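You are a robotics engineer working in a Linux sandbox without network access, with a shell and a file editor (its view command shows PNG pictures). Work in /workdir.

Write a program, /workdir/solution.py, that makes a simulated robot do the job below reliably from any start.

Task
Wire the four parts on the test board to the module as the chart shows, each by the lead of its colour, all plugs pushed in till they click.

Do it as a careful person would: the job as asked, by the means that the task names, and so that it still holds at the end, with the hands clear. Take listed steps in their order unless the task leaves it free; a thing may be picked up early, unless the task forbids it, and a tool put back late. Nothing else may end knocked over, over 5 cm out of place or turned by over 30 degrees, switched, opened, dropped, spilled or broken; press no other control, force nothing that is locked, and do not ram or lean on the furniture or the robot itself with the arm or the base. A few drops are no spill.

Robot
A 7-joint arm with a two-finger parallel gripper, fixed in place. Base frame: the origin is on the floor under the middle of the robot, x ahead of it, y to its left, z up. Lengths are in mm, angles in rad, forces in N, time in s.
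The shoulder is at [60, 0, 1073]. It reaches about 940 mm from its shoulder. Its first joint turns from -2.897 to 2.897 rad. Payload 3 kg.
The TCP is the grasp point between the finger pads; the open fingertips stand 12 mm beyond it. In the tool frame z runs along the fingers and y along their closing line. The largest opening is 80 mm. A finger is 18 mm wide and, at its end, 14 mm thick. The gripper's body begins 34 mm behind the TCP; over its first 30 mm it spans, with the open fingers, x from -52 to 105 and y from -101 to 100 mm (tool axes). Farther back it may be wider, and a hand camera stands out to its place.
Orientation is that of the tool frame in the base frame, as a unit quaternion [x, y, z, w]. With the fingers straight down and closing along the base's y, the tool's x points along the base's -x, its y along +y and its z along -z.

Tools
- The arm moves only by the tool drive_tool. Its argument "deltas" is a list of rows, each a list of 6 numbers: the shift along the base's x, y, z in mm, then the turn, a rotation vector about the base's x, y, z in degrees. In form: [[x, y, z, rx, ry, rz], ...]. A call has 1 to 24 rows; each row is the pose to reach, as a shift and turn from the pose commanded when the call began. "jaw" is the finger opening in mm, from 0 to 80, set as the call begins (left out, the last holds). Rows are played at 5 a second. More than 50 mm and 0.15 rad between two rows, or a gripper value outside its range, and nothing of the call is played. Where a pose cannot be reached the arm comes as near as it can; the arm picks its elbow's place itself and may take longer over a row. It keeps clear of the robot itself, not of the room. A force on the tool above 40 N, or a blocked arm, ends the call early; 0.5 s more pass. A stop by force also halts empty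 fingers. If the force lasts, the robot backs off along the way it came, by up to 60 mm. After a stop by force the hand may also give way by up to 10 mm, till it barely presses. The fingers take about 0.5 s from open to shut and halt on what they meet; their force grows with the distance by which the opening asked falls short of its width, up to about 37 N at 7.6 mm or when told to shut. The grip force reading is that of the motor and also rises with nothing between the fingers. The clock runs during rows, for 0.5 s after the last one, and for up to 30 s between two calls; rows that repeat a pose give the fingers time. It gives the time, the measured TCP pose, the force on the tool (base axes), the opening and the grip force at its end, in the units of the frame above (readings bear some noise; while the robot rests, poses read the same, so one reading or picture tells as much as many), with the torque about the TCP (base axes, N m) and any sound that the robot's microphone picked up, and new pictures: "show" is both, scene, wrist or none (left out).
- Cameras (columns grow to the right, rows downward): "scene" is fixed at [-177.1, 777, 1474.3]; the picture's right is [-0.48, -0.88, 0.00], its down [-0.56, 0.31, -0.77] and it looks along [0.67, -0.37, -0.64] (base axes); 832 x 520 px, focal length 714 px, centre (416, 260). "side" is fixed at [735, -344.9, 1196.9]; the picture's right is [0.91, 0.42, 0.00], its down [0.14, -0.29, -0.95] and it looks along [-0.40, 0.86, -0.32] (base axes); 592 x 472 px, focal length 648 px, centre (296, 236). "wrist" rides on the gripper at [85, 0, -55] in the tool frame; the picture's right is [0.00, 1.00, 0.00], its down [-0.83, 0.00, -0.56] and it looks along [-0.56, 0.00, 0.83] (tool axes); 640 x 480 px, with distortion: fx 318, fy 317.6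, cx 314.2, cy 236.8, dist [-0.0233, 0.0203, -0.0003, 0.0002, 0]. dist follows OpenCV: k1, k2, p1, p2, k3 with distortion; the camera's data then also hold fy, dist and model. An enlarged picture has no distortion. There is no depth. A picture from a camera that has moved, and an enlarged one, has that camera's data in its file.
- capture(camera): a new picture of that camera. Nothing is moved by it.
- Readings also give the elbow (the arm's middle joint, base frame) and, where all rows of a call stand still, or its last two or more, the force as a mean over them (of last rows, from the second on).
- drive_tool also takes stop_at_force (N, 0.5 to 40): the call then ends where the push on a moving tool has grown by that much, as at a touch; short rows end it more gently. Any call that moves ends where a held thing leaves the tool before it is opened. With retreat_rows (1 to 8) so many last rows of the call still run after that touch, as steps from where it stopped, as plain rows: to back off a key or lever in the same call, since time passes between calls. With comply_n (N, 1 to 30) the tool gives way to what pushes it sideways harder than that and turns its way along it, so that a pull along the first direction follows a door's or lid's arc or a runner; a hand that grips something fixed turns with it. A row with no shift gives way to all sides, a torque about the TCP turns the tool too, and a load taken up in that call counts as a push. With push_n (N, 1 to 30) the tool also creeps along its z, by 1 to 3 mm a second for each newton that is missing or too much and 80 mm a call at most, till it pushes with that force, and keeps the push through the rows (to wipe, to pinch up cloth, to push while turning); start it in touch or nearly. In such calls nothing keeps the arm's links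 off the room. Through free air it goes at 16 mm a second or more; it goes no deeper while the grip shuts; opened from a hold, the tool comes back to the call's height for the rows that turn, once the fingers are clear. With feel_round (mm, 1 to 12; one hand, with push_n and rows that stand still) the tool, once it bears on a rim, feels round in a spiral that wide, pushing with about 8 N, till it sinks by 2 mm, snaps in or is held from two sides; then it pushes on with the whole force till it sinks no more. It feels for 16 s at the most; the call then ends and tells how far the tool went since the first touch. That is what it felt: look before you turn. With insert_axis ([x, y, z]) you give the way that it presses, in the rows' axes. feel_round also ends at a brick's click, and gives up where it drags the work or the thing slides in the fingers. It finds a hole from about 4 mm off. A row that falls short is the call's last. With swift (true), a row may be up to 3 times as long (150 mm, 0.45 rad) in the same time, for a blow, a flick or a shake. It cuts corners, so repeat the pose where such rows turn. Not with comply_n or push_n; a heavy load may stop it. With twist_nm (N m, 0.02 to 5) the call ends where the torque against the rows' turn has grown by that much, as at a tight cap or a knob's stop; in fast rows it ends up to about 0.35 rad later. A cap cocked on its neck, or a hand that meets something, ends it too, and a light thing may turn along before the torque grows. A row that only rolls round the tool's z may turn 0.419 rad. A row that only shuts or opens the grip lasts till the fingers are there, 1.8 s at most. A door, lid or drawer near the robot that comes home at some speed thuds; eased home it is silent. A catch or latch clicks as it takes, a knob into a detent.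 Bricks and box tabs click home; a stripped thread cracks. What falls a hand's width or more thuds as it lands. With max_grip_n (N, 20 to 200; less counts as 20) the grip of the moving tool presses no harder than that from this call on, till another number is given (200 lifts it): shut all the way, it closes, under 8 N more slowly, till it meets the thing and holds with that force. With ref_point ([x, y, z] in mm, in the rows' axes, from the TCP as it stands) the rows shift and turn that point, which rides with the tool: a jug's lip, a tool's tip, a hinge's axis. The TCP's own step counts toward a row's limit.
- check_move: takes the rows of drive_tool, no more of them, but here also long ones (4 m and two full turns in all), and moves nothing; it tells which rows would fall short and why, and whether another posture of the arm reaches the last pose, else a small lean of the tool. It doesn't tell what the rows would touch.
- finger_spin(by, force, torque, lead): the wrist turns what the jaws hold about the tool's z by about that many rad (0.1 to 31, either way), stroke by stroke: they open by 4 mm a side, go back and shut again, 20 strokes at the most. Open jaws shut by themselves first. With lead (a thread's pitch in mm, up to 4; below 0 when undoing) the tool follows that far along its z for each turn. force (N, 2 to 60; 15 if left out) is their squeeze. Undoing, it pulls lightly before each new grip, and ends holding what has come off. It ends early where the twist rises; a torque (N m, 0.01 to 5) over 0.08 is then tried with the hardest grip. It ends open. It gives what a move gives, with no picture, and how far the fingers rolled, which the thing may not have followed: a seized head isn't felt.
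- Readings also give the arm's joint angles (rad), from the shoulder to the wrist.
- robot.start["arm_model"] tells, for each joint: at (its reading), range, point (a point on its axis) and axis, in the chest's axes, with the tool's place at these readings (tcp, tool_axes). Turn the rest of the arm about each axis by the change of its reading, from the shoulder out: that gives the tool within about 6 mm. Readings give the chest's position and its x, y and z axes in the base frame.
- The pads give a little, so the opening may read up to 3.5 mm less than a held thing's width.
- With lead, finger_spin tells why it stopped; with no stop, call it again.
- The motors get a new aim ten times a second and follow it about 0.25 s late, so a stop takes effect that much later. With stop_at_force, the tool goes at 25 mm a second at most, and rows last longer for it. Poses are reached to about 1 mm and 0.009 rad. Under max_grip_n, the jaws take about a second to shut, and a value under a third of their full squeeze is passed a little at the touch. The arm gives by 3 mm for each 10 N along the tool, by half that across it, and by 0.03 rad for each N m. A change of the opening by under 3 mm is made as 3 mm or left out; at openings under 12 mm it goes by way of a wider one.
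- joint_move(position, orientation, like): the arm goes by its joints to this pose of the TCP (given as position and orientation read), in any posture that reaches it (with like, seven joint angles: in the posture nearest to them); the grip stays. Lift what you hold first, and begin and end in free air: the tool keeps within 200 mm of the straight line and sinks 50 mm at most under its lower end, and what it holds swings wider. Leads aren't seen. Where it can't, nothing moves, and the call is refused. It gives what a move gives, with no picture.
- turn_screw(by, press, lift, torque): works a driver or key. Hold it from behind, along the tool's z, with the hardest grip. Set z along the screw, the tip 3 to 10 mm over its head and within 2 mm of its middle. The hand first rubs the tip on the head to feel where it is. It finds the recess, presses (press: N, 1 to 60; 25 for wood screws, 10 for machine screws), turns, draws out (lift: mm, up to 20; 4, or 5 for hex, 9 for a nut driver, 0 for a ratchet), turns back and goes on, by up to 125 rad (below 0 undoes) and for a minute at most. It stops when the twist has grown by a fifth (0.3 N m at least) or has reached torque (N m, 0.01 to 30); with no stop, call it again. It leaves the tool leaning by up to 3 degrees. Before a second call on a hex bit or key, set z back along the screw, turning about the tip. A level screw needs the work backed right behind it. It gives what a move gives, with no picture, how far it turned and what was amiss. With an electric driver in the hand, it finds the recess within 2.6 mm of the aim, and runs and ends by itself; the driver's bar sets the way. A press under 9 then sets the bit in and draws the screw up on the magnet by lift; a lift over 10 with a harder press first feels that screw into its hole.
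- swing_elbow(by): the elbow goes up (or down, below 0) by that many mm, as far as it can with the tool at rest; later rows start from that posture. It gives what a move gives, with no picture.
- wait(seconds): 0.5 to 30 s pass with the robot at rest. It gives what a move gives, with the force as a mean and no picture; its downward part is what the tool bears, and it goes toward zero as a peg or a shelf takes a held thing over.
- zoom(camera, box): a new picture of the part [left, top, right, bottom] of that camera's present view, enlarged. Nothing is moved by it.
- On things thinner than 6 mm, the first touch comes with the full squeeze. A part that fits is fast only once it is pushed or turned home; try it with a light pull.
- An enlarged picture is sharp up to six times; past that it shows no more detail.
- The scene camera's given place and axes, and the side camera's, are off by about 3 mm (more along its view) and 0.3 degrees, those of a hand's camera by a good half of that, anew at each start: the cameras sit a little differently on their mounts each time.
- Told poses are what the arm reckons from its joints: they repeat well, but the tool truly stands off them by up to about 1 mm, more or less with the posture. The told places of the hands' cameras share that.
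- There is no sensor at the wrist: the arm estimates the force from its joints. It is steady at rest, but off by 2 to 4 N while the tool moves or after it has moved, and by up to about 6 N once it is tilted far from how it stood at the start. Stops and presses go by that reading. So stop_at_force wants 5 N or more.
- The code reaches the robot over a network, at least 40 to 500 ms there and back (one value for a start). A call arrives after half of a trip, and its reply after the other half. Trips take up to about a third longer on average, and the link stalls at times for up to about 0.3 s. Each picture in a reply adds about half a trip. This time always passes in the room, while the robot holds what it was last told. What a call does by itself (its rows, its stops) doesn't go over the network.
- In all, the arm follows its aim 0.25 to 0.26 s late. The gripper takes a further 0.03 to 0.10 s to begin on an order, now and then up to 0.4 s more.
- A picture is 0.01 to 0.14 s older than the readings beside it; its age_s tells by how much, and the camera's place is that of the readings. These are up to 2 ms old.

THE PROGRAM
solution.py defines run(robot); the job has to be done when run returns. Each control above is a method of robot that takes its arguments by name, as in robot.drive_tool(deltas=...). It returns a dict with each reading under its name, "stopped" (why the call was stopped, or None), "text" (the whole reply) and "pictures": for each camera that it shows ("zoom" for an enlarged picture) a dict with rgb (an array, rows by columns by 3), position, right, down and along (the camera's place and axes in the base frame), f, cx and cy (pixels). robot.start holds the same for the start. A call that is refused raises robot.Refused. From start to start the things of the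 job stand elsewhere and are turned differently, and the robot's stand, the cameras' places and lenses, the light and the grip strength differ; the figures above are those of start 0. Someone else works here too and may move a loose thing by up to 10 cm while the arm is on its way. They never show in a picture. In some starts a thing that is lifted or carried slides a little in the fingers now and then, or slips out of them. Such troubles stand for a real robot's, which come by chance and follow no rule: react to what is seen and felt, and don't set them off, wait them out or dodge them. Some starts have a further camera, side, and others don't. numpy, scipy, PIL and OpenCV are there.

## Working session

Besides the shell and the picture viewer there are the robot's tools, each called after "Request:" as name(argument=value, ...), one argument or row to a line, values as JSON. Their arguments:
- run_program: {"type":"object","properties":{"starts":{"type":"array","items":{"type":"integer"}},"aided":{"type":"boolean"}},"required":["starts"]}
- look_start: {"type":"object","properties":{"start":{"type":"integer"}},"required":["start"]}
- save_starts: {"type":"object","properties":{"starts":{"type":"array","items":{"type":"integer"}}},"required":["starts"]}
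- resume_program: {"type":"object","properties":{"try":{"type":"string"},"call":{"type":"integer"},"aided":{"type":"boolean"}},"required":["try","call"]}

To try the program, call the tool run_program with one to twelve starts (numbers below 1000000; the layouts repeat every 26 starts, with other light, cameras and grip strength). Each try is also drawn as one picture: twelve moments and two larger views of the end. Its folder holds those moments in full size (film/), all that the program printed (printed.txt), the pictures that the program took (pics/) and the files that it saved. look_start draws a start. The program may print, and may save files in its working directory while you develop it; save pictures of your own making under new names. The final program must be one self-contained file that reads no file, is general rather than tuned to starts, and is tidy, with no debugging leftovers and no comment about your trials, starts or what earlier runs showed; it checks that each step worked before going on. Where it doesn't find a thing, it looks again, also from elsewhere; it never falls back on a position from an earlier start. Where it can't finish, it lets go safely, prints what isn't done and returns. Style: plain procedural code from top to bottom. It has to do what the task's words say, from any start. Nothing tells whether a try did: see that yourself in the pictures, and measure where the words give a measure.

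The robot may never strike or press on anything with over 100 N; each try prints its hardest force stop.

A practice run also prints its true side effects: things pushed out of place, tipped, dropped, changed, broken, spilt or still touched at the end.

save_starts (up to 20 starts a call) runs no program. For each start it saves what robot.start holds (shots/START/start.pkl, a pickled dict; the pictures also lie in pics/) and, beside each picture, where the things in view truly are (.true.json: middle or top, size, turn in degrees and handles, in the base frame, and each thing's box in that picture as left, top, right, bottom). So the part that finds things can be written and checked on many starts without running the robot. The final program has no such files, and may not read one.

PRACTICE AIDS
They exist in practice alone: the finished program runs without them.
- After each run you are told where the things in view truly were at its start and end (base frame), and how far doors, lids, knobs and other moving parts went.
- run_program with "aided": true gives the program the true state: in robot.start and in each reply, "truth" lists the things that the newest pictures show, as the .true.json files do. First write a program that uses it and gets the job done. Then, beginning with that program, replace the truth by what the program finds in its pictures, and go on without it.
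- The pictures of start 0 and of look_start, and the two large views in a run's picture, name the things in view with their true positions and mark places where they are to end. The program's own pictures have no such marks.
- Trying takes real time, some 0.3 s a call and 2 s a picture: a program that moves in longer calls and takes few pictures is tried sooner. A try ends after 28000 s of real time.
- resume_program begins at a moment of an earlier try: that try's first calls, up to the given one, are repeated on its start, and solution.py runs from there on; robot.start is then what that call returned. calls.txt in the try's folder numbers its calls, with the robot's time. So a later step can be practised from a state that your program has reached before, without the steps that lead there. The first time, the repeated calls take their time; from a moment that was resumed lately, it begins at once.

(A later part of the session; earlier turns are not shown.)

View /workdir/view/m.png

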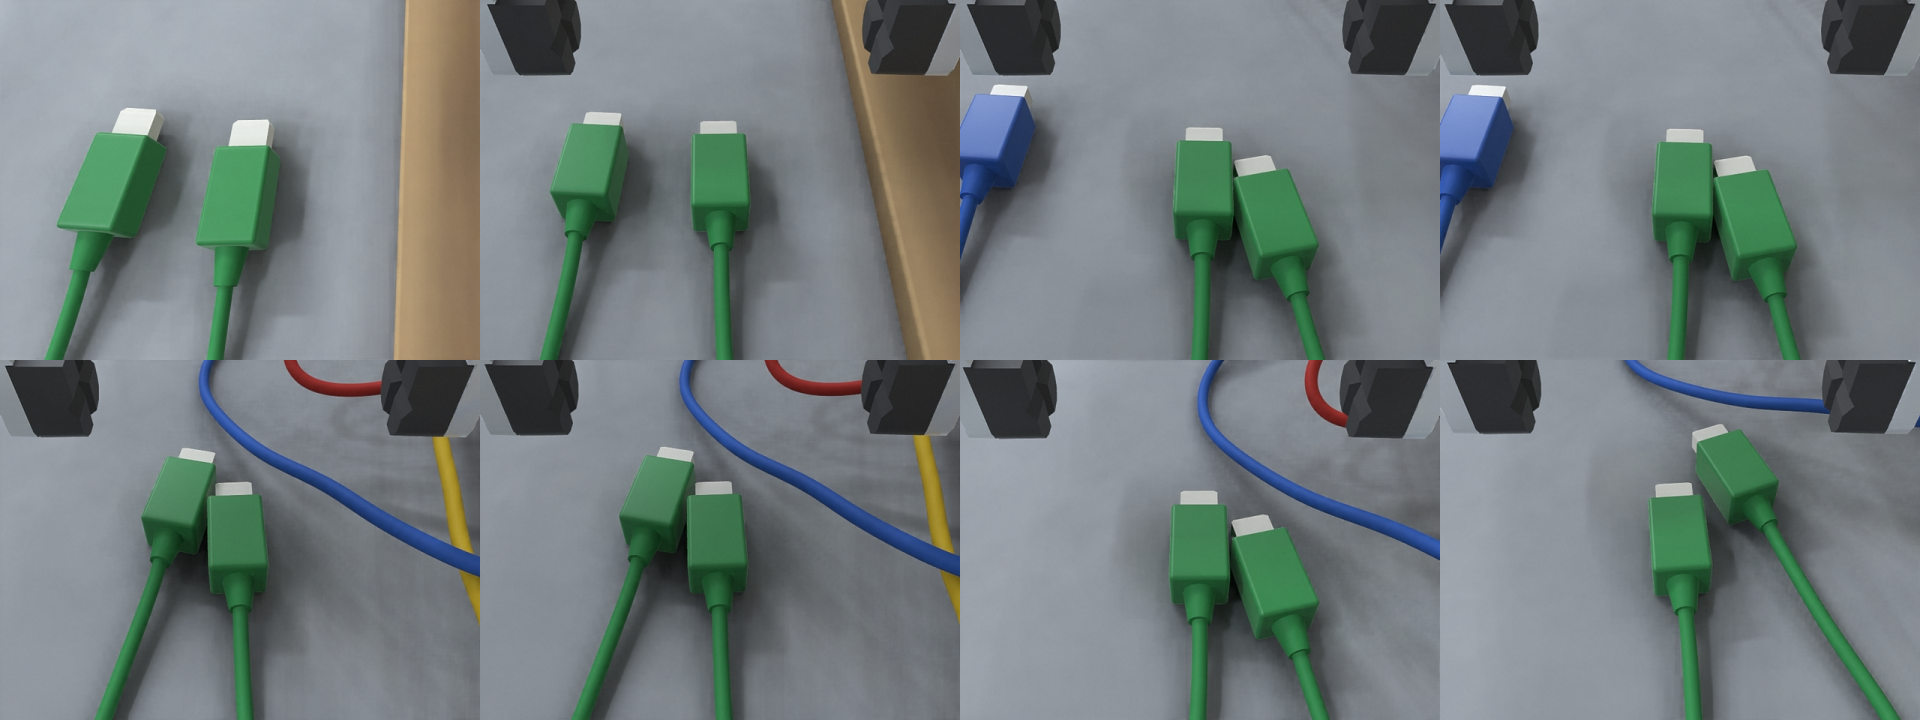

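```bash
cd /workdir && wc -l src/* && cat src/10_head.py src/20_motion.py src/30_board.py
```

```text
  189 src/10_head.py
  160 src/20_motion.py
  170 src/30_board.py
   79 src/40_chart.py
  270 src/50_plugs.py
  228 src/60_grip.py
   68 src/70_insert.py
  114 src/80_main.py
   29 src/99_dev.py
 1307 total
"""Wire the four parts on the test board to the module, as the chart shows.

The program locates the board and its sockets and reads the chart. Then, plug by
plug, it looks, grips, measures how the plug sits in the fingers, and pushes it
home till it clicks. At the end it inspects every socket.

Poses are [x, y, z, yaw, pitch, roll] in mm and degrees. Once the board is found
they are given in its frame: x into the sockets, y to the left along them, z up
from the table top. The x of the hand and of a plug is the way the nose points.
"""
import itertools
from collections import Counter
from types import SimpleNamespace

import cv2
import numpy as np
from scipy.optimize import least_squares
from scipy.spatial.transform import Rotation

HUES = {"red": (0, 15), "green": (132, 38), "blue": (222, 24), "yellow": (52, 11.5)}  # middle, spread
COLOURS = tuple(HUES)

# The board: sockets of the module (A to D) and of the parts, along y.
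PORT_Y = (63.0, 21.0, -21.0, -63.0)
PART_Y = (255.0, 155.0, -155.0, -255.0)
SOCKET_Z = 42.0
SOCKET_HALF = (6.12, 3.49)
BOARD_FRONT, BOARD_HALF, BOARD_TOP = -42.0, 300.0, 15.0
MODULE_TOP = 69.0
BENCH_HEIGHT = 740.0  # where the search for the board begins

# A plug, from the middle of its body.
BODY_HALF = np.array([13.0, 8.0, 7.0])
NOSE_TIP = 22.0

# The hand.
FLIP = Rotation.from_quat([0, 1, 0, 0])  # from the hand's axes to the tool's
WRIST_MIDDLE = 45.0  # the middle of the yaws that the wrist reaches
PAD_CORNER = (-9.0, 9.45, -9.4)  # the rear, outer, lower corner of a black pad; y from its face
FINGER_TIP = 12.2  # beyond the TCP
TRAVEL_HEIGHT, CARRY_HEIGHT = 105.0, 75.0

state = SimpleNamespace()


class Trouble(Exception):
    """A step did not work."""


# ---------------------------------------------------------------- geometry

def pose(x=0.0, y=0.0, z=0.0, yaw=0.0, pitch=0.0, roll=0.0):
    return np.array([x, y, z, yaw, pitch, roll], float)


def turn_of(p):
    return Rotation.from_euler("ZYX", p[3:], degrees=True)


def wrap(angle, middle=0.0):
    return (angle - middle + 180.0) % 360.0 - 180.0 + middle


def pose_from(position, turn, near_yaw):
    angles = turn.as_euler("ZYX", degrees=True)
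    return pose(*position, wrap(angles[0], near_yaw), *angles[1:])


def place(frame, points):
    """Points given in a frame, as seen from outside it."""
    return np.asarray(points, float) @ turn_of(frame).as_matrix().T + frame[:3]


def unplace(frame, points):
    return (np.asarray(points, float) - frame[:3]) @ turn_of(frame).as_matrix()


def compose(frame, p):
    return pose_from(place(frame, p[:3]), turn_of(frame) * turn_of(p), frame[3] + p[3])


def relative(frame, p):
    return pose_from(unplace(frame, p[:3]), turn_of(frame).inv() * turn_of(p), p[3] - frame[3])


def grid(*axes):
    return np.stack(np.meshgrid(*axes, indexing="ij"), -1).reshape(-1, len(axes)).astype(float)


def place_level(frames, points):
    """Points placed in each of many level frames [x, y, z, yaw]."""
    yaw = np.radians(frames[:, 3:4])
    x, y, z = points.T
    return frames[:, None, :3] + np.stack([np.cos(yaw) * x - np.sin(yaw) * y,
                                           np.sin(yaw) * x + np.cos(yaw) * y,
                                           z + 0 * yaw], -1)


def unit(v):
    return v / np.linalg.norm(v, axis=-1, keepdims=True)


# ---------------------------------------------------------------- cameras

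def make_view(picture, gains=(1.0, 1.0, 1.0)):
    u, _, vt = np.linalg.svd(np.array([picture[k] for k in ("right", "down", "along")], float))
    return SimpleNamespace(
        image=np.asarray(picture["rgb"], np.float32) * np.float32(gains),
        axes=u @ vt, eye=np.array(picture["position"], float),
        focal=np.array([picture["f"], picture.get("fy", picture["f"])], float),
        centre=np.array([picture["cx"], picture["cy"]], float) - 0.5,
        dist=np.array(picture.get("dist", np.zeros(5)), float), maps={})


def eye_of(view):
    return unplace(state.frame, view.eye)


def pixels_of(view, points):
    q = (points - view.eye) @ view.axes.T
    xy = q[..., :2] / np.maximum(q[..., 2:], 1.0)
    r2 = np.minimum((xy ** 2).sum(-1, keepdims=True), 2.5)
    return view.centre + view.focal * xy * (1 + view.dist[0] * r2 + view.dist[1] * r2 ** 2)


def project(view, points):
    """The pixels of points that are given in the board's frame."""
    return pixels_of(view, place(state.frame, points))


def in_picture(view, pixels, margin=2):
    size = np.array(view.image.shape[1::-1])
    return ((pixels >= margin) & (pixels < size - margin)).all(-1)


def sample(image, pixels, outside=0.0):
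    """The image's values at an array of pixels."""
    flat = np.asarray(pixels, np.float32).reshape(-1, 2)
    padded = np.pad(flat, ((0, -len(flat) % 256), (0, 0))).reshape(-1, 256, 2)
    values = cv2.remap(image, padded, None, cv2.INTER_LINEAR, borderValue=(outside,) * 3)
    return values.reshape(-1, *image.shape[2:])[:len(flat)].reshape(*pixels.shape[:-1], *image.shape[2:])


def plane_points(xs, ys, zs):
    """A grid of points in which one of the three is a single number, laid out as an image."""
    axes = [np.atleast_1d(a) for a in (xs, ys, zs)]
    return grid(*axes).reshape(*(len(a) for a in axes if len(a) > 1), 3)


def brightness(view):
    if "bright" not in view.maps:
        view.maps["bright"] = view.image.mean(2)
    return view.maps["bright"]


def colour_strength(image, colour):
    """How much of a lead's colour each pixel holds, in grey levels."""
    r, g, b = np.moveaxis(image, -1, 0)
    return {"red": r - (g + b) / 2, "green": g - (r + b) / 2,
            "blue": b - (r + g) / 2, "yellow": (r + g) / 2 - b}[colour]


def colour_map(view, colour):
    """From 0 to 1: whether a pixel shows a lead of this colour."""
    if colour not in view.maps:
        hsv = cv2.cvtColor(cv2.GaussianBlur(view.image, (0, 0), 0.7) + 3, cv2.COLOR_RGB2HSV)
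        for name, (hue, spread) in HUES.items():
            in_hue = 0.5 + (spread - np.abs(wrap(hsv[..., 0] - hue))) / 5
            in_saturation = 0.5 + (hsv[..., 1] - 0.33) / 0.14
            view.maps[name] = np.clip(np.minimum(in_hue, in_saturation), 0, 1)
    return view.maps[colour]


def any_lead(view, but=None):
    return np.max([colour_map(view, c) for c in COLOURS if c != but], 0)


def disc(size):
    return cv2.getStructuringElement(cv2.MORPH_ELLIPSE, (size, size))


def peak_at(profile):
    """Where a profile is highest, between its samples."""
    i = int(np.clip(np.argmax(profile), 1, len(profile) - 2))
    a, b, c = profile[i - 1:i + 2]
    return i + (np.clip((a - c) / (2 * (a - 2 * b + c)), -1, 1) if a + c < 2 * b else 0.0)



# ---------------------------------------------------------------- moving and looking

def in_board(p):
    """A pose of the hand, from the base's frame into the board's."""
    p = relative(state.frame, p)
    p[3] = wrap(p[3], WRIST_MIDDLE)
    return p


def hand_in_base():
    return pose_from(state.reply["position"], Rotation.from_quat(state.reply["orientation"]) * FLIP.inv(), 0.0)


def hand():
    """The pose of the hand as last read."""
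    return in_board(hand_in_base())


def force():
    """The force on the hand, in the board's axes."""
    return turn_of(state.frame).inv().apply(state.reply["wrist_force"])


def gap():
    return state.reply["finger_gap"]


def rows_through(path):
    """Poses as rows of drive_tool, which count from the pose last commanded."""
    rows = []
    for p in (compose(state.frame, p) for p in path):
        turn = (turn_of(p) * turn_of(state.aim).inv()).as_rotvec(degrees=True)
        rows.append([float(v) for v in (*(p[:3] - state.aim[:3]), *turn)])
    return rows


def fell_short():
    return any(key.startswith("out of reach") for key in state.reply)


def play(path, **options):
    """One call of drive_tool; False if it was ended early."""
    state.reply = state.robot.drive_tool(deltas=rows_through(path), **options)
    state.clicked |= any(sound in str(state.reply.get("heard")) for sound in ("snap", "click"))
    miss = hand() - path[-1]
    free = np.linalg.norm(force()) < 5
    ended = state.reply["stopped"] or fell_short()
    if ended or np.abs(miss).max() > (2.5 if free else 12):
        state.aim = hand_in_base()
    else:
        state.aim = compose(state.frame, path[-1] + 0.25 * miss * free)
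    note("   play", len(path), options, "->", hand(), "F", force(), "gap", gap(), str(state.reply["stopped"])[:70], state.reply.get("heard"), "SHORT" * fell_short())
    return not ended


def drive(*targets, step=40.0, **options):
    """Move the hand through these poses; False if it was stopped."""
    path = [in_board(state.aim)]
    for target in targets:
        change = target - path[-1]
        count = int(max(np.linalg.norm(change[:3]) / step, np.linalg.norm(change[3:]) / 7.5)) + 1
        path += list(np.linspace(path[-1], target, count + 1)[1:])
    path = path[1:] + path[-1:]
    for last_try in (False, True):
        if all(play(path[i:i + 21], **options) for i in range(0, len(path), 21)):
            return True
        if last_try or not fell_short():
            return False
        state.reply = state.robot.swing_elbow(by=200)
        state.aim = hand_in_base()
        note("ELBOW", state.reply["joint angles"], state.reply["elbow"])
        path = path[np.argmin(np.linalg.norm((path - hand()) * [1, 1, 1, 5, 5, 5], axis=1)):]


def move(*targets, **options):
    """Move the hand through free air."""
    if not drive(*targets, **options):
        raise Trouble("the hand met something on its way")


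def set_jaw(opening):
    play([in_board(state.aim)] * 3, jaw=float(opening))


def lifted(p, z):
    return pose(*p[:2], max(p[2], z), *p[3:])


def travel(target, **options):
    """Go to a pose over everything that stands on the board."""
    here = hand()
    way = [lifted(here, TRAVEL_HEIGHT)] if here[2] < TRAVEL_HEIGHT - 10 else []
    way += [lifted(target, TRAVEL_HEIGHT)] if target[2] < TRAVEL_HEIGHT - 10 else []
    move(*way, target, **options)


def return_to(spot):
    """Go to a spot high over the table, in the posture that the arm first had there."""
    travel(spot, jaw=80.0)
    joints = np.array(state.reply["joint angles"])
    posture = state.postures.setdefault(tuple(spot), joints)
    if np.abs(joints - posture).max() > 0.4:
        state.reply = state.robot.joint_move(position=state.reply["position"], orientation=state.reply["orientation"],
                                             like=posture.tolist())
        state.aim = hand_in_base()
        note("POSTURE", joints, "->", state.reply["joint angles"], hand())


def reachable(*targets):
    way = np.linspace(hand(), targets[0], 4)[1:-1]
    reply = state.robot.check_move(deltas=rows_through([*way, *targets]))
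    note("   check", {k: v for k, v in reply.items() if k not in ("text", "pictures", "truth")})
    return not reply.get("would fall short")


def mount_camera(picture):
    """Note how the hand camera is said to sit on the hand."""
    state.lens, here = make_view(picture), hand_in_base()
    state.lens.eye, state.lens.axes = unplace(here, state.lens.eye), turn_of(here).inv().apply(state.lens.axes)


def hand_view(picture):
    """A view of the hand camera, with the pose that the hand had in it."""
    view = make_view(picture, state.gains)
    turn = Rotation.from_matrix(view.axes.T @ state.lens.axes)
    view.hand = pose_from(view.eye - turn.apply(state.lens.eye), turn, 0.0)
    view.eye += turn.apply(state.camera_shift)
    return view


def look(point=None, width=320):
    """A picture from the hand camera: the whole, or enlarged to so many pixels round a point."""
    if point is None:
        return hand_view(state.robot.capture(camera="wrist")["pictures"]["wrist"])
    size = np.array(state.lens.image.shape[1::-1])
    half = size * width / size[0] / 2
    middle = np.clip(pixels_of(state.lens, unplace(hand(), point)), half, size - half)
    box = [int(v) for v in (*(middle - half), *(middle + half))]
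    return hand_view(state.robot.zoom(camera="wrist", box=box)["pictures"]["zoom"])


def calibrate_camera(views, opening):
    """Find from the open finger pads by how much the hand camera sits off its told place."""
    span = np.arange(-5, 5, 0.05)
    back, tip, half = PAD_CORNER[0], PAD_CORNER[2], opening / 2 + PAD_CORNER[1]

    def edge(patches, sign):
        profile = sum(np.log(sample(brightness(v), pixels_of(state.lens, points)) + 10).mean(1)
                      for v in views for points in patches)
        return span[0] + 0.05 * peak_at(sign * np.convolve(np.gradient(profile), np.hanning(19), "same"))

    left, right = (edge([plane_points(back, side * (half + span), np.linspace(-5, 3, 16))], 1) for side in (1, -1))
    low = edge([plane_points(back, side * (half - np.linspace(4, 7, 12)), tip + span).swapaxes(0, 1)
                for side in (1, -1)], -1)
    seen = np.array([back, (left - right) / 2, tip + low])
    scale = 1 + (left + right) / 2 / half
    state.camera_shift = [back, 0, tip] - state.lens.eye - (seen - state.lens.eye) / scale
    note("camera shift", state.camera_shift, left, right, low)


# ---------------------------------------------------------------- the board

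# Poses of the hand from which it sees the table before the board, and the chart behind it.
LOOKOUTS = [pose(-120, 0, 300, pitch=20), pose(-90, 200, 260, pitch=15), pose(-90, -200, 260, pitch=15),
            pose(-220, 0, 300, pitch=20), pose(-70, 0, 200, pitch=15)]
CHART_SPOTS = [pose(-120, 0, 380, pitch=-30), pose(-80, 80, 330, pitch=-38), pose(-80, -80, 330, pitch=-38),
               pose(-180, 0, 420, pitch=-30)]


def board_match(view, frames):
    """How well the board fits the picture in each level frame: wood, dark module, pale parts."""
    parts = np.array(PART_Y)
    groups = [
        np.vstack([grid([-36, -6], np.linspace(-290, 290, 16), [BOARD_TOP]),
                   grid([-21], [-205, -100, -60, -20, 20, 60, 100, 205], [BOARD_TOP])]),
        np.vstack([grid([-56], np.linspace(-290, 290, 12), [0]), grid([-30, 10], [-320, 320], [0]),
                   grid([-22], np.r_[parts - 15, parts + 15], [BOARD_TOP])]),
        np.vstack([grid([0], [-78, -42, 0, 42, 78], [25, 55]), grid([25], [-78, -42, 0, 42, 78], [69])]),
        np.vstack([grid([12], parts, [58]), grid([-22], parts, [BOARD_TOP])])]
    if "wood" not in view.maps:
        logs = np.log(cv2.GaussianBlur(view.image, (0, 0), 1.2) + 6)
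        r, g, b = np.moveaxis(logs, -1, 0)
        view.maps["wood"] = np.clip(np.min([(r - b) / 0.5, (r - g) / 0.15, (g - b) / 0.25], 0), 0, 1)
        view.maps["log"] = logs.mean(2)
    wood, plain, dark, pale = (project(view, place_level(frames, g)) for g in groups)
    woody = [sample(view.maps["wood"], p).mean(1) for p in (wood, plain, dark)]
    light = [sample(view.maps["log"], p, float(view.maps["log"].mean())).mean(1) for p in (dark, pale)]
    return np.clip(woody[0] - woody[1] - woody[2] / 2, 0, 1) * np.clip(light[1] - light[0], 0, 1.2)


def refine_board(view, frame):
    for step in (8.0, 4.0, 2.0):
        span = np.arange(-3, 4) * step
        frames = frame + grid(span, span, [0], span / 5)
        scores = board_match(view, frames)
        frame = frames[np.argmax(scores)]
    return frame, scores.max()


def search_board(view):
    """The best place for the board within reach, with its sockets towards the robot."""
    spots = grid(np.arange(-600, 950, 14), np.arange(-950, 950, 14), [BENCH_HEIGHT])
    reach = np.hypot(spots[:, 0], spots[:, 1])
    spots = spots[(reach > 350) & (reach < 1000) & in_picture(view, project(view, spots))]
    if not len(spots):
        return None, 0.0
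    bearing = np.degrees(np.arctan2(spots[:, 1], spots[:, 0]))
    best, best_score = None, -1.0
    for skew in range(-48, 49, 3):
        frames = np.c_[spots, bearing + skew]
        scores = board_match(view, frames)
        if scores.max() > best_score:
            best, best_score = frames[np.argmax(scores)], scores.max()
    return refine_board(view, best)


def socket_map(view, y, reach):
    """For shifts (y, z) of a socket, the contrast at the weakest side of its dark opening."""
    step = 0.2
    half_y, half_z = (round(h / step) for h in SOCKET_HALF)
    n = round(reach / step)
    ys, zs = (np.arange(-n - h - 4, n + h + 5) * step for h in (half_y, half_z))
    face = np.log(sample(brightness(view), project(view, plane_points(0, y + ys, SOCKET_Z + zs))) + 8)
    upright, level = cv2.blur(face, (2 * half_z - 5, 2)), cv2.blur(face, (2, 2 * half_y - 5))

    def shifted(image, dy, dz):
        return image[half_y + 4 + dy:, half_z + 4 + dz:][:2 * n + 1, :2 * n + 1]

    sides = [shifted(upright, s * (half_y + 1), 0) - shifted(upright, s * (half_y - 4), 0) for s in (1, -1)]
    sides += [shifted(level, 0, s * (half_z + 1)) - shifted(level, 0, s * (half_z - 4)) for s in (1, -1)]
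    return np.min(sides, 0), np.arange(-n, n + 1) * step


def socket_middle(view, y, z):
    """The middle of a socket's opening on the plane x = 0, from its four edges."""
    across = np.arange(-0.9, 0.91, 0.05)
    middle = np.array([0.0, y, z])
    for axis, other in ((1, 2), (2, 1)):
        edges = []
        for side in (1, -1):
            points = np.tile(middle, (len(across), 15, 1))
            points[..., axis] += side * (SOCKET_HALF[axis - 1] + across[:, None])
            points[..., other] += np.linspace(-0.7, 0.7, 15) * SOCKET_HALF[other - 1]
            profile = sample(brightness(view), project(view, points)).mean(1)
            slope = np.convolve(np.gradient(profile), np.hanning(7), "same")
            edges.append(across[0] + 0.05 * peak_at(slope))
        middle[axis] += (edges[0] - edges[1]) / 2
    return middle


def see_sockets(view, ys, reach):
    """Where the picture shows these sockets, on the plane x = 0. None if one is missing."""
    maps = [socket_map(view, y, reach) for y in ys]
    shifts = maps[0][1]
    together = sum(cv2.dilate(np.clip(m, 0, 0.5), disc(41)) + 0.1 * m for m, _ in maps)
    i, j = np.unravel_index(np.argmax(together), together.shape)
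    near = np.hypot(*np.meshgrid(shifts - shifts[i], shifts - shifts[j], indexing="ij")) < 8
    found = []
    for y, (contrast, _) in zip(ys, maps):
        i, j = np.unravel_index(np.argmax(np.where(near, contrast, -1)), contrast.shape)
        if contrast[i, j] < 0.08:
            return None
        found.append(socket_middle(view, y + shifts[i], SOCKET_Z + shifts[j]))
    return found


def fit_board(sightings):
    """The level frame that puts the sockets where they were seen, and the worst miss."""
    def misses(change):
        frame = pose(*change)
        out = [change / 300]
        for view, y, pixel in sightings:
            point = place(frame, [0, y, SOCKET_Z])
            out.append((project(view, point) - pixel) * np.linalg.norm(point - eye_of(view)) / view.focal)
        return np.concatenate(out)

    fit = least_squares(misses, np.zeros(4))
    return compose(state.frame, pose(*fit.x)), np.abs(fit.fun).max()


def board_pictures():
    """Pictures that may show the board: the fixed cameras', then the hand camera's from all round."""
    for name, picture in state.robot.start["pictures"].items():
        if name != "wrist":
            yield make_view(picture)
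    for bearing in (45, 0, 90, -45):
        state.frame = pose(yaw=bearing)
        move(pose(420, 0, BENCH_HEIGHT + 420), jaw=80.0)
        state.frame = pose()
        yield look()


def measure_sockets():
    """Look closely at all sockets and set the board's frame by them; False if they don't fit."""
    sightings = []
    for (x, z), ys in itertools.product(((-15, 0), (0, 25), (-25, 10)), (PORT_Y, PART_Y[:2], PART_Y[2:])):
        if any(y in ys for _, y, _ in sightings):
            continue
        travel(pose(x, np.mean(ys), TRAVEL_HEIGHT + z), jaw=80.0)
        view = look([-10, np.mean(ys), 35], 400)
        seen = see_sockets(view, ys, 28)
        if seen is not None:
            new = [(view, y, project(view, point)) for y, point in zip(ys, seen)]
            frame, miss = fit_board(sightings + new)
            note("sockets", frame, miss)
            if miss < 1.5:
                state.frame, sightings = frame, sightings + new
    return len(sightings) >= 6


def find_board():
    """Find the board, and on the way tune the hand camera's place and colours."""
    first = hand_view(state.robot.start["pictures"]["wrist"])
    views = [first] if gap() > 79 else []
    for picture in board_pictures():
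        state.frame = pose()
        frame, score = search_board(picture)
        note("board", frame, score)
        if score < 0.3:
            continue
        state.frame, state.gains = pose(*frame), np.ones(3)
        for spot in (CHART_SPOTS[0], LOOKOUTS[0]):
            travel(spot, jaw=80.0)
            views.append(look())
        calibrate_camera(views, gap())
        table = np.median(sample(views[-1].image, project(views[-1], grid(range(-250, -60, 10), range(-250, 250, 10), [0]))), 0)
        state.gains = table.mean() / table
        if measure_sockets():
            return
    raise Trouble("the test board was not found")
```

```bash
cd /workdir && cat src/50_plugs.py
```

```text
# ---------------------------------------------------------------- seeing plugs

def body_corners():
    signs = grid([-1, 1], [-1, 1], [-1, 1])
    rounding = unit(grid([0, 1], [0, 1], [0, 1])[1:])
    return (signs[:, None] * (BODY_HALF + 1.2 * (rounding - 1))).reshape(-1, 3)


def ring(x, radius):
    angles = np.arange(8) * np.pi / 4
    return np.c_[np.full(8, x), radius * np.cos(angles), radius * np.sin(angles)]


BODY = body_corners()
NOSE = np.vstack([grid([13, NOSE_TIP - 2], [-5.5, 5.5], [-3.2, 3.2]), grid([NOSE_TIP], [-4.7, 4.7], [-2.4, 2.4])])
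SLEEVE = np.vstack([ring(-13, 5.0), ring(-22, 3.8), ring(-32, 3.8)])


def hull_of(pixels):
    return cv2.convexHull(pixels.astype(np.float32), returnPoints=False).ravel()


def covered(pixels, cover):
    """Which of the pixels lie within the convex outline of the pixels in cover."""
    corners = cover[hull_of(cover)]
    edges = np.roll(corners, -1, 0) - corners
    offsets = pixels[:, None] - corners
    return (edges[:, 0] * offsets[..., 1] - edges[:, 1] * offsets[..., 0] >= 0).all(1)


def outline(view, plug, shape):
    """Points along the outline of a convex piece of a plug, and their outward normals in the picture."""
    pixels = project(view, place(plug, shape))
    hull = hull_of(pixels)
    points, normals = [np.zeros((0, 3))], [np.zeros((0, 2))]
    for i, j in zip(hull, np.roll(hull, -1)):
        count = int(np.linalg.norm(shape[j] - shape[i]) / 0.8)
        if count >= 4:
            points.append(np.linspace(shape[i], shape[j], count + 2)[1:-1])
            normals.append(np.tile(unit(pixels[j] - pixels[i])[::-1] * [1, -1], (count, 1)))
    return np.vstack(points), np.vstack(normals)


def plug_edges(view, colour, plug, reach, hidden=None):
    """Pair a plug's expected outline with the edges that the picture shows within reach (mm) of it."""
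    scale = view.focal[0] / np.linalg.norm(plug[:3] - eye_of(view))
    body, nose, sleeve = (project(view, place(plug, s)) for s in (BODY, NOSE, SLEEVE))
    steps = np.arange(-round(2 * reach * scale) - 6, round(2 * reach * scale) + 7) / 2
    pieces = []
    for shape in (BODY, NOSE):
        points, normals = outline(view, plug, shape)
        pixels = project(view, place(plug, points))
        keep = in_picture(view, pixels, 6)
        if hidden is not None:
            keep &= ~hidden(points)
        if shape is BODY:
            keep &= ~covered(pixels, sleeve)
            if unplace(plug, eye_of(view))[0] > NOSE_TIP:
                keep &= ~covered(pixels, nose)
        else:
            keep &= ~covered(pixels, body) & (points[:, 0] > BODY_HALF[0] + 1)
        points, normals, pixels = points[keep], normals[keep], pixels[keep]
        if not len(points):
            continue
        along = np.array([-0.3, 0, 0.3])[:, None, None, None] * scale * (normals[:, None, ::-1] * [1, -1])
        scan = pixels[:, None] + steps[:, None] * normals[:, None] + along
        rgb = sample(view.image, scan).mean(0)
        own = sample(colour_map(view, colour), scan).mean(0)
        if shape is BODY:
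            signal = colour_strength(rgb, colour)
            edge = np.roll(own, 5, 1) - np.roll(own, -5, 1) > 0.5
        else:
            signal = rgb.mean(-1)
            inner, outer = np.roll(signal, 4, 1), np.roll(signal, -4, 1)
            edge = (inner > 1.05 * outer + 1) & (np.roll(own, 4, 1) < 0.3)
        slope = -cv2.Sobel(signal, cv2.CV_32F, 1, 0, ksize=1)
        slope = cv2.GaussianBlur(slope, (7, 1), 1.2)
        edge &= (slope >= np.roll(slope, 1, 1)) & (slope > np.roll(slope, -1, 1)) & (slope > 0)
        edge[:, :5] = edge[:, -5:] = False
        merit = np.where(edge, slope / (1 + (steps / (reach * scale)) ** 2), 0)
        offsets = np.array([steps[k - 1] + peak_at(s[k - 1:k + 2]) / 2 if k else np.nan
                            for s, k in zip(slope, merit.argmax(1))])
        pieces.append((points, normals / scale, pixels + offsets[:, None] * normals))
    return pieces


def fit_plug(views, colour, start, expected, slack, frame=None, hidden=None):
    """Fit a plug's pose to its outline in the views, and give the share that agrees, as a mean over four sides.

    The pose is sought in frame, from start on. It is drawn towards the expected one, less so the larger the slack.
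    """
    frame = pose() if frame is None else frame
    found = start.copy()
    for reach in (4.0, 3.0, 2.0, 1.5, 1.1, 0.8):
        pairs = [(view, *piece) for view in views
                 for piece in plug_edges(view, colour, compose(frame, found), reach, hidden)]
        if not pairs:
            return found, 0.0

        def misses(p):
            return np.concatenate([((project(view, place(frame, place(p, points))) - seen) * normals).sum(1)
                                   for view, points, normals, seen in pairs])

        for _ in range(3):
            miss = misses(found)
            seen = np.isfinite(miss)
            slopes = np.array([misses(found + 0.01 * e) - miss for e in np.eye(6)]).T[seen] / 0.01
            weighted = slopes.T / (1 + (miss[seen] / (0.2 * reach)) ** 2) ** 2 / (0.4 * reach) ** 2
            found -= np.linalg.solve(weighted @ slopes + np.diag(slack ** -2.0),
                                     weighted @ miss[seen] + (found - expected) / slack ** 2)
    agrees = np.abs(np.nan_to_num(misses(found), nan=9)) < 0.3 * len(views)
    facing = np.concatenate([np.round(np.arctan2(*normals.T) / (np.pi / 2)) % 4 for _, _, normals, _ in pairs])
    return found, float(np.mean([agrees[facing == side].sum() / max((facing == side).sum(), 3) for side in range(4)]))


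def rest_height(points):
    """The height of what a plug would lie on at these points: the board or the table."""
    on_board = (points[..., 0] > BOARD_FRONT) & (np.abs(points[..., 1]) < BOARD_HALF)
    return np.where(on_board, BOARD_TOP, 0.0)


def along_sight(view, point, z):
    """The point at height z that the view shows at the same pixel."""
    eye = eye_of(view)
    return eye + (point - eye) * (z - eye[2]) / (point[2] - eye[2])


def plug_blobs(view, colour, area):
    """Patches of a lead's colour that are too thick for its cord, as points at a lying plug's height."""
    xs, ys = np.arange(*area[:2], 1.0), np.arange(*area[2:], 1.0)
    pixels = project(view, plane_points(xs, ys, BODY_HALF[2]))
    own = np.uint8(sample(colour_map(view, colour), pixels) > 0.5)
    others = np.uint8(sample(any_lead(view, but=colour), pixels) > 0.3)
    own |= cv2.morphologyEx(own, cv2.MORPH_CLOSE, disc(9)) & cv2.dilate(others, disc(3))
    _, _, stats, middles = cv2.connectedComponentsWithStats(cv2.morphologyEx(own, cv2.MORPH_OPEN, disc(11)))
    points = []
    for size, (y, x) in zip(stats[1:, cv2.CC_STAT_AREA], middles[1:]):
        if 110 < size < 2500:
            # A large patch may be two plugs that touch.
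            spread = grid([-8, 8], [-8, 8], [0]) if size > 800 else np.zeros((1, 3))
            points += list([xs[0] + x, ys[0] + y, BODY_HALF[2]] + spread)
    return points


def rough_plug(view, colour, point):
    """The level pose near a point that looks most like a plug, and how much so (0 to 1)."""
    span = np.arange(-12, 13, 2.0)
    frames = np.r_[point, 0] + grid(span, span, [0], np.arange(-180, 180, 7.5))
    own, others = colour_map(view, colour), any_lead(view, but=colour)

    def share(image, *points):
        return sample(image, project(view, place_level(frames, grid(*points)))).mean(1)

    body = share(np.maximum(own, 0.7 * others), [-9, -3, 3, 9], [-5.5, 0, 5.5], [-3, 3])
    sleeve = share(np.maximum(own, 0.5 * others), [-15, -18, -21, -24], [0], [0])
    beside = (share(own, [-8, 0, 8], [-14, 14], [0]) + share(own, [-20], [-10, 10], [0])) / 2
    nose = share(own, [18, 21], [-3, 3], [2])
    pale = share(brightness(view), [17, 20], [-2, 2], [3]) / (share(brightness(view), [17, 26], [-13, 13], [0]) + 1)
    scores = 0.5 * body + 0.3 * sleeve - 0.3 * beside - 0.3 * nose + 0.2 * np.clip((pale - 1) / 0.35, 0, 1)
    return pose(*frames[np.argmax(scores)]), float(scores.max())


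def seated_pose(y, short=0.0):
    """The pose of a plug in the socket at y, or so many mm short of it."""
    return pose(-BODY_HALF[0] - short, y, SOCKET_Z)


def loose_plugs(view, colour):
    """The rough poses of the plugs of a colour that the view shows outside the sockets."""
    taken = [along_sight(view, seated_pose(y)[:3], BODY_HALF[2]) for y in state.seated]
    found = []
    for point in plug_blobs(view, colour, (-360, 130, -420, 420)):
        on_fixture = point[0] > 18 and abs(point[1]) < BOARD_HALF + 20
        if not on_fixture and all(np.linalg.norm(point - other) > 18 for other in taken):
            found.append(rough_plug(view, colour, along_sight(view, point, BODY_HALF[2] + rest_height(point))))
    note("loose", colour, [(p[:4], round(score, 2)) for p, score in found])
    plugs = []
    for plug, score in sorted(found, key=lambda f: -f[1]):
        if score > 0.62 and all(np.linalg.norm(plug[:2] - other[:2]) > 13 for other in plugs):
            plugs.append(plug)
    return plugs


def thickness_map(view, colour, near):
    """How far (mm) each pixel lies within a lead of this colour, for things near a point."""
    scale = view.focal[0] / np.linalg.norm(near - eye_of(view))
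    return cv2.distanceTransform(np.uint8(colour_map(view, colour) > 0.5), cv2.DIST_L2, 3) / np.float32(scale)


def within_colour(views, colour, start):
    """The pose near start in which a plug's body and sleeve lie within its colour in all views."""
    points = np.vstack([grid([-1, 1], [-1, 1], [-1, 1]) * (BODY_HALF - 0.6), ring(-22, 2.5)[::2]])
    outside = [cv2.distanceTransform(np.uint8(colour_map(v, colour) < 0.5), cv2.DIST_L2, 3)
               * np.float32(np.linalg.norm(start[:3] - eye_of(v)) / v.focal[0]) for v in views]

    def misses(p):
        return np.r_[(*(sample(image, project(v, place(p, points))) for v, image in zip(views, outside)),
                      (p - start) / [30, 30, 30, 90, 90, 90])]

    def slopes(p):
        return np.transpose([misses(p + e) - misses(p - e) for e in np.diag([0.5, 0.5, 0.5, 2, 2, 2])]) / [1, 1, 1, 4, 4, 4]

    return least_squares(misses, start, slopes, loss="soft_l1", max_nfev=15).x


def fit_near(views, colour, point):
    """The pose of the plug that the first of two close views shows at a point. None if none fits."""
    top, rear = views
    ray = np.array([along_sight(top, point, z) for z in np.arange(BODY_HALF[2], 85, 1.5)])
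    inside = sample(thickness_map(rear, colour, point), project(rear, ray))
    rough, _ = rough_plug(top, colour, ray[np.argmax(np.minimum(inside, 8) - 0.03 * ray[:, 2])])
    best, best_share = None, 0.58
    for yaw, pitch, roll in itertools.product((0, 180), (0, 35, -35), (0, 90, 45, -45)):
        start = within_colour(views, colour, rough + pose(yaw=yaw, pitch=pitch, roll=roll))
        plug, share = fit_plug(views, colour, start, start, np.array([10, 10, 8, 30, 20, 20.0]))
        note("  fit", start, "->", plug, share)
        if share > best_share + 0.1 * (yaw != 0):
            best = pose(*plug[:3], wrap(plug[3], WRIST_MIDDLE), plug[4], (plug[5] + 90) % 180 - 90)
            best_share = share + 0.06
        if share > 0.85:
            break
    return best


def close_fit(views, colour, guess):
    """The pose of the plug nearest to a guess, from two close views. None if none is seen."""
    x, y = guess[:2]
    aim = along_sight(views[0], guess[:3], BODY_HALF[2])
    blobs = plug_blobs(views[0], colour, (x - 55, x + 55, y - 55, y + 55))
    for point in sorted(blobs, key=lambda point: np.linalg.norm(point - aim))[:4]:
        plug = fit_near(views, colour, point)
        if plug is not None:
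            return plug
    return None


def inspect_plug(colour, guess, side):
    """Look at a plug from two near places. Gives its pose and the views."""
    views = []
    for offset in (pose(55, 55 * side, 100), pose(-3, 0, 60)):
        spot = compose(pose(*guess[:3], np.clip(wrap(guess[3], WRIST_MIDDLE), -115, 195)), offset)
        spot[3] = wrap(spot[3], WRIST_MIDDLE)
        while clearance(spot, 60) < 15:
            spot[2] += 5
        travel(spot, jaw=60.0)
        views.append(look(guess[:3], 300))
    plug = close_fit(views, colour, guess)
    if plug is None:
        state.not_found.append(guess)
        raise Trouble(f"the {colour} plug is not where it was seen")
    return plug, views


def plug_in_hand(view, colour, expected):
    """The held plug's pose in the hand's frame, or None if it can't be made out."""
    here = in_board(view.hand)
    best, best_share = None, 0.65
    for roll, x, z, pitch in itertools.product((0, 14, -14), (0, 5, -5), (0, -4), (0, -13, -26, 13, -39)):
        start = expected + pose(x=x, z=z, pitch=pitch, roll=roll)

        def behind_pads(points):
            return (np.abs(points[:, 1]) > 6) & (np.abs(place(start, points)[:, 0] - 3) < 12)

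        held, share = fit_plug([view], colour, start, expected, np.array([3, 0.7, 4, 2, 20, 10.0]), here, behind_pads)
        note("  held", start, "->", held, share)
        if share > best_share:
            best, best_share = held, share + 0.02
        if share > 0.88:
            break
    return best
```

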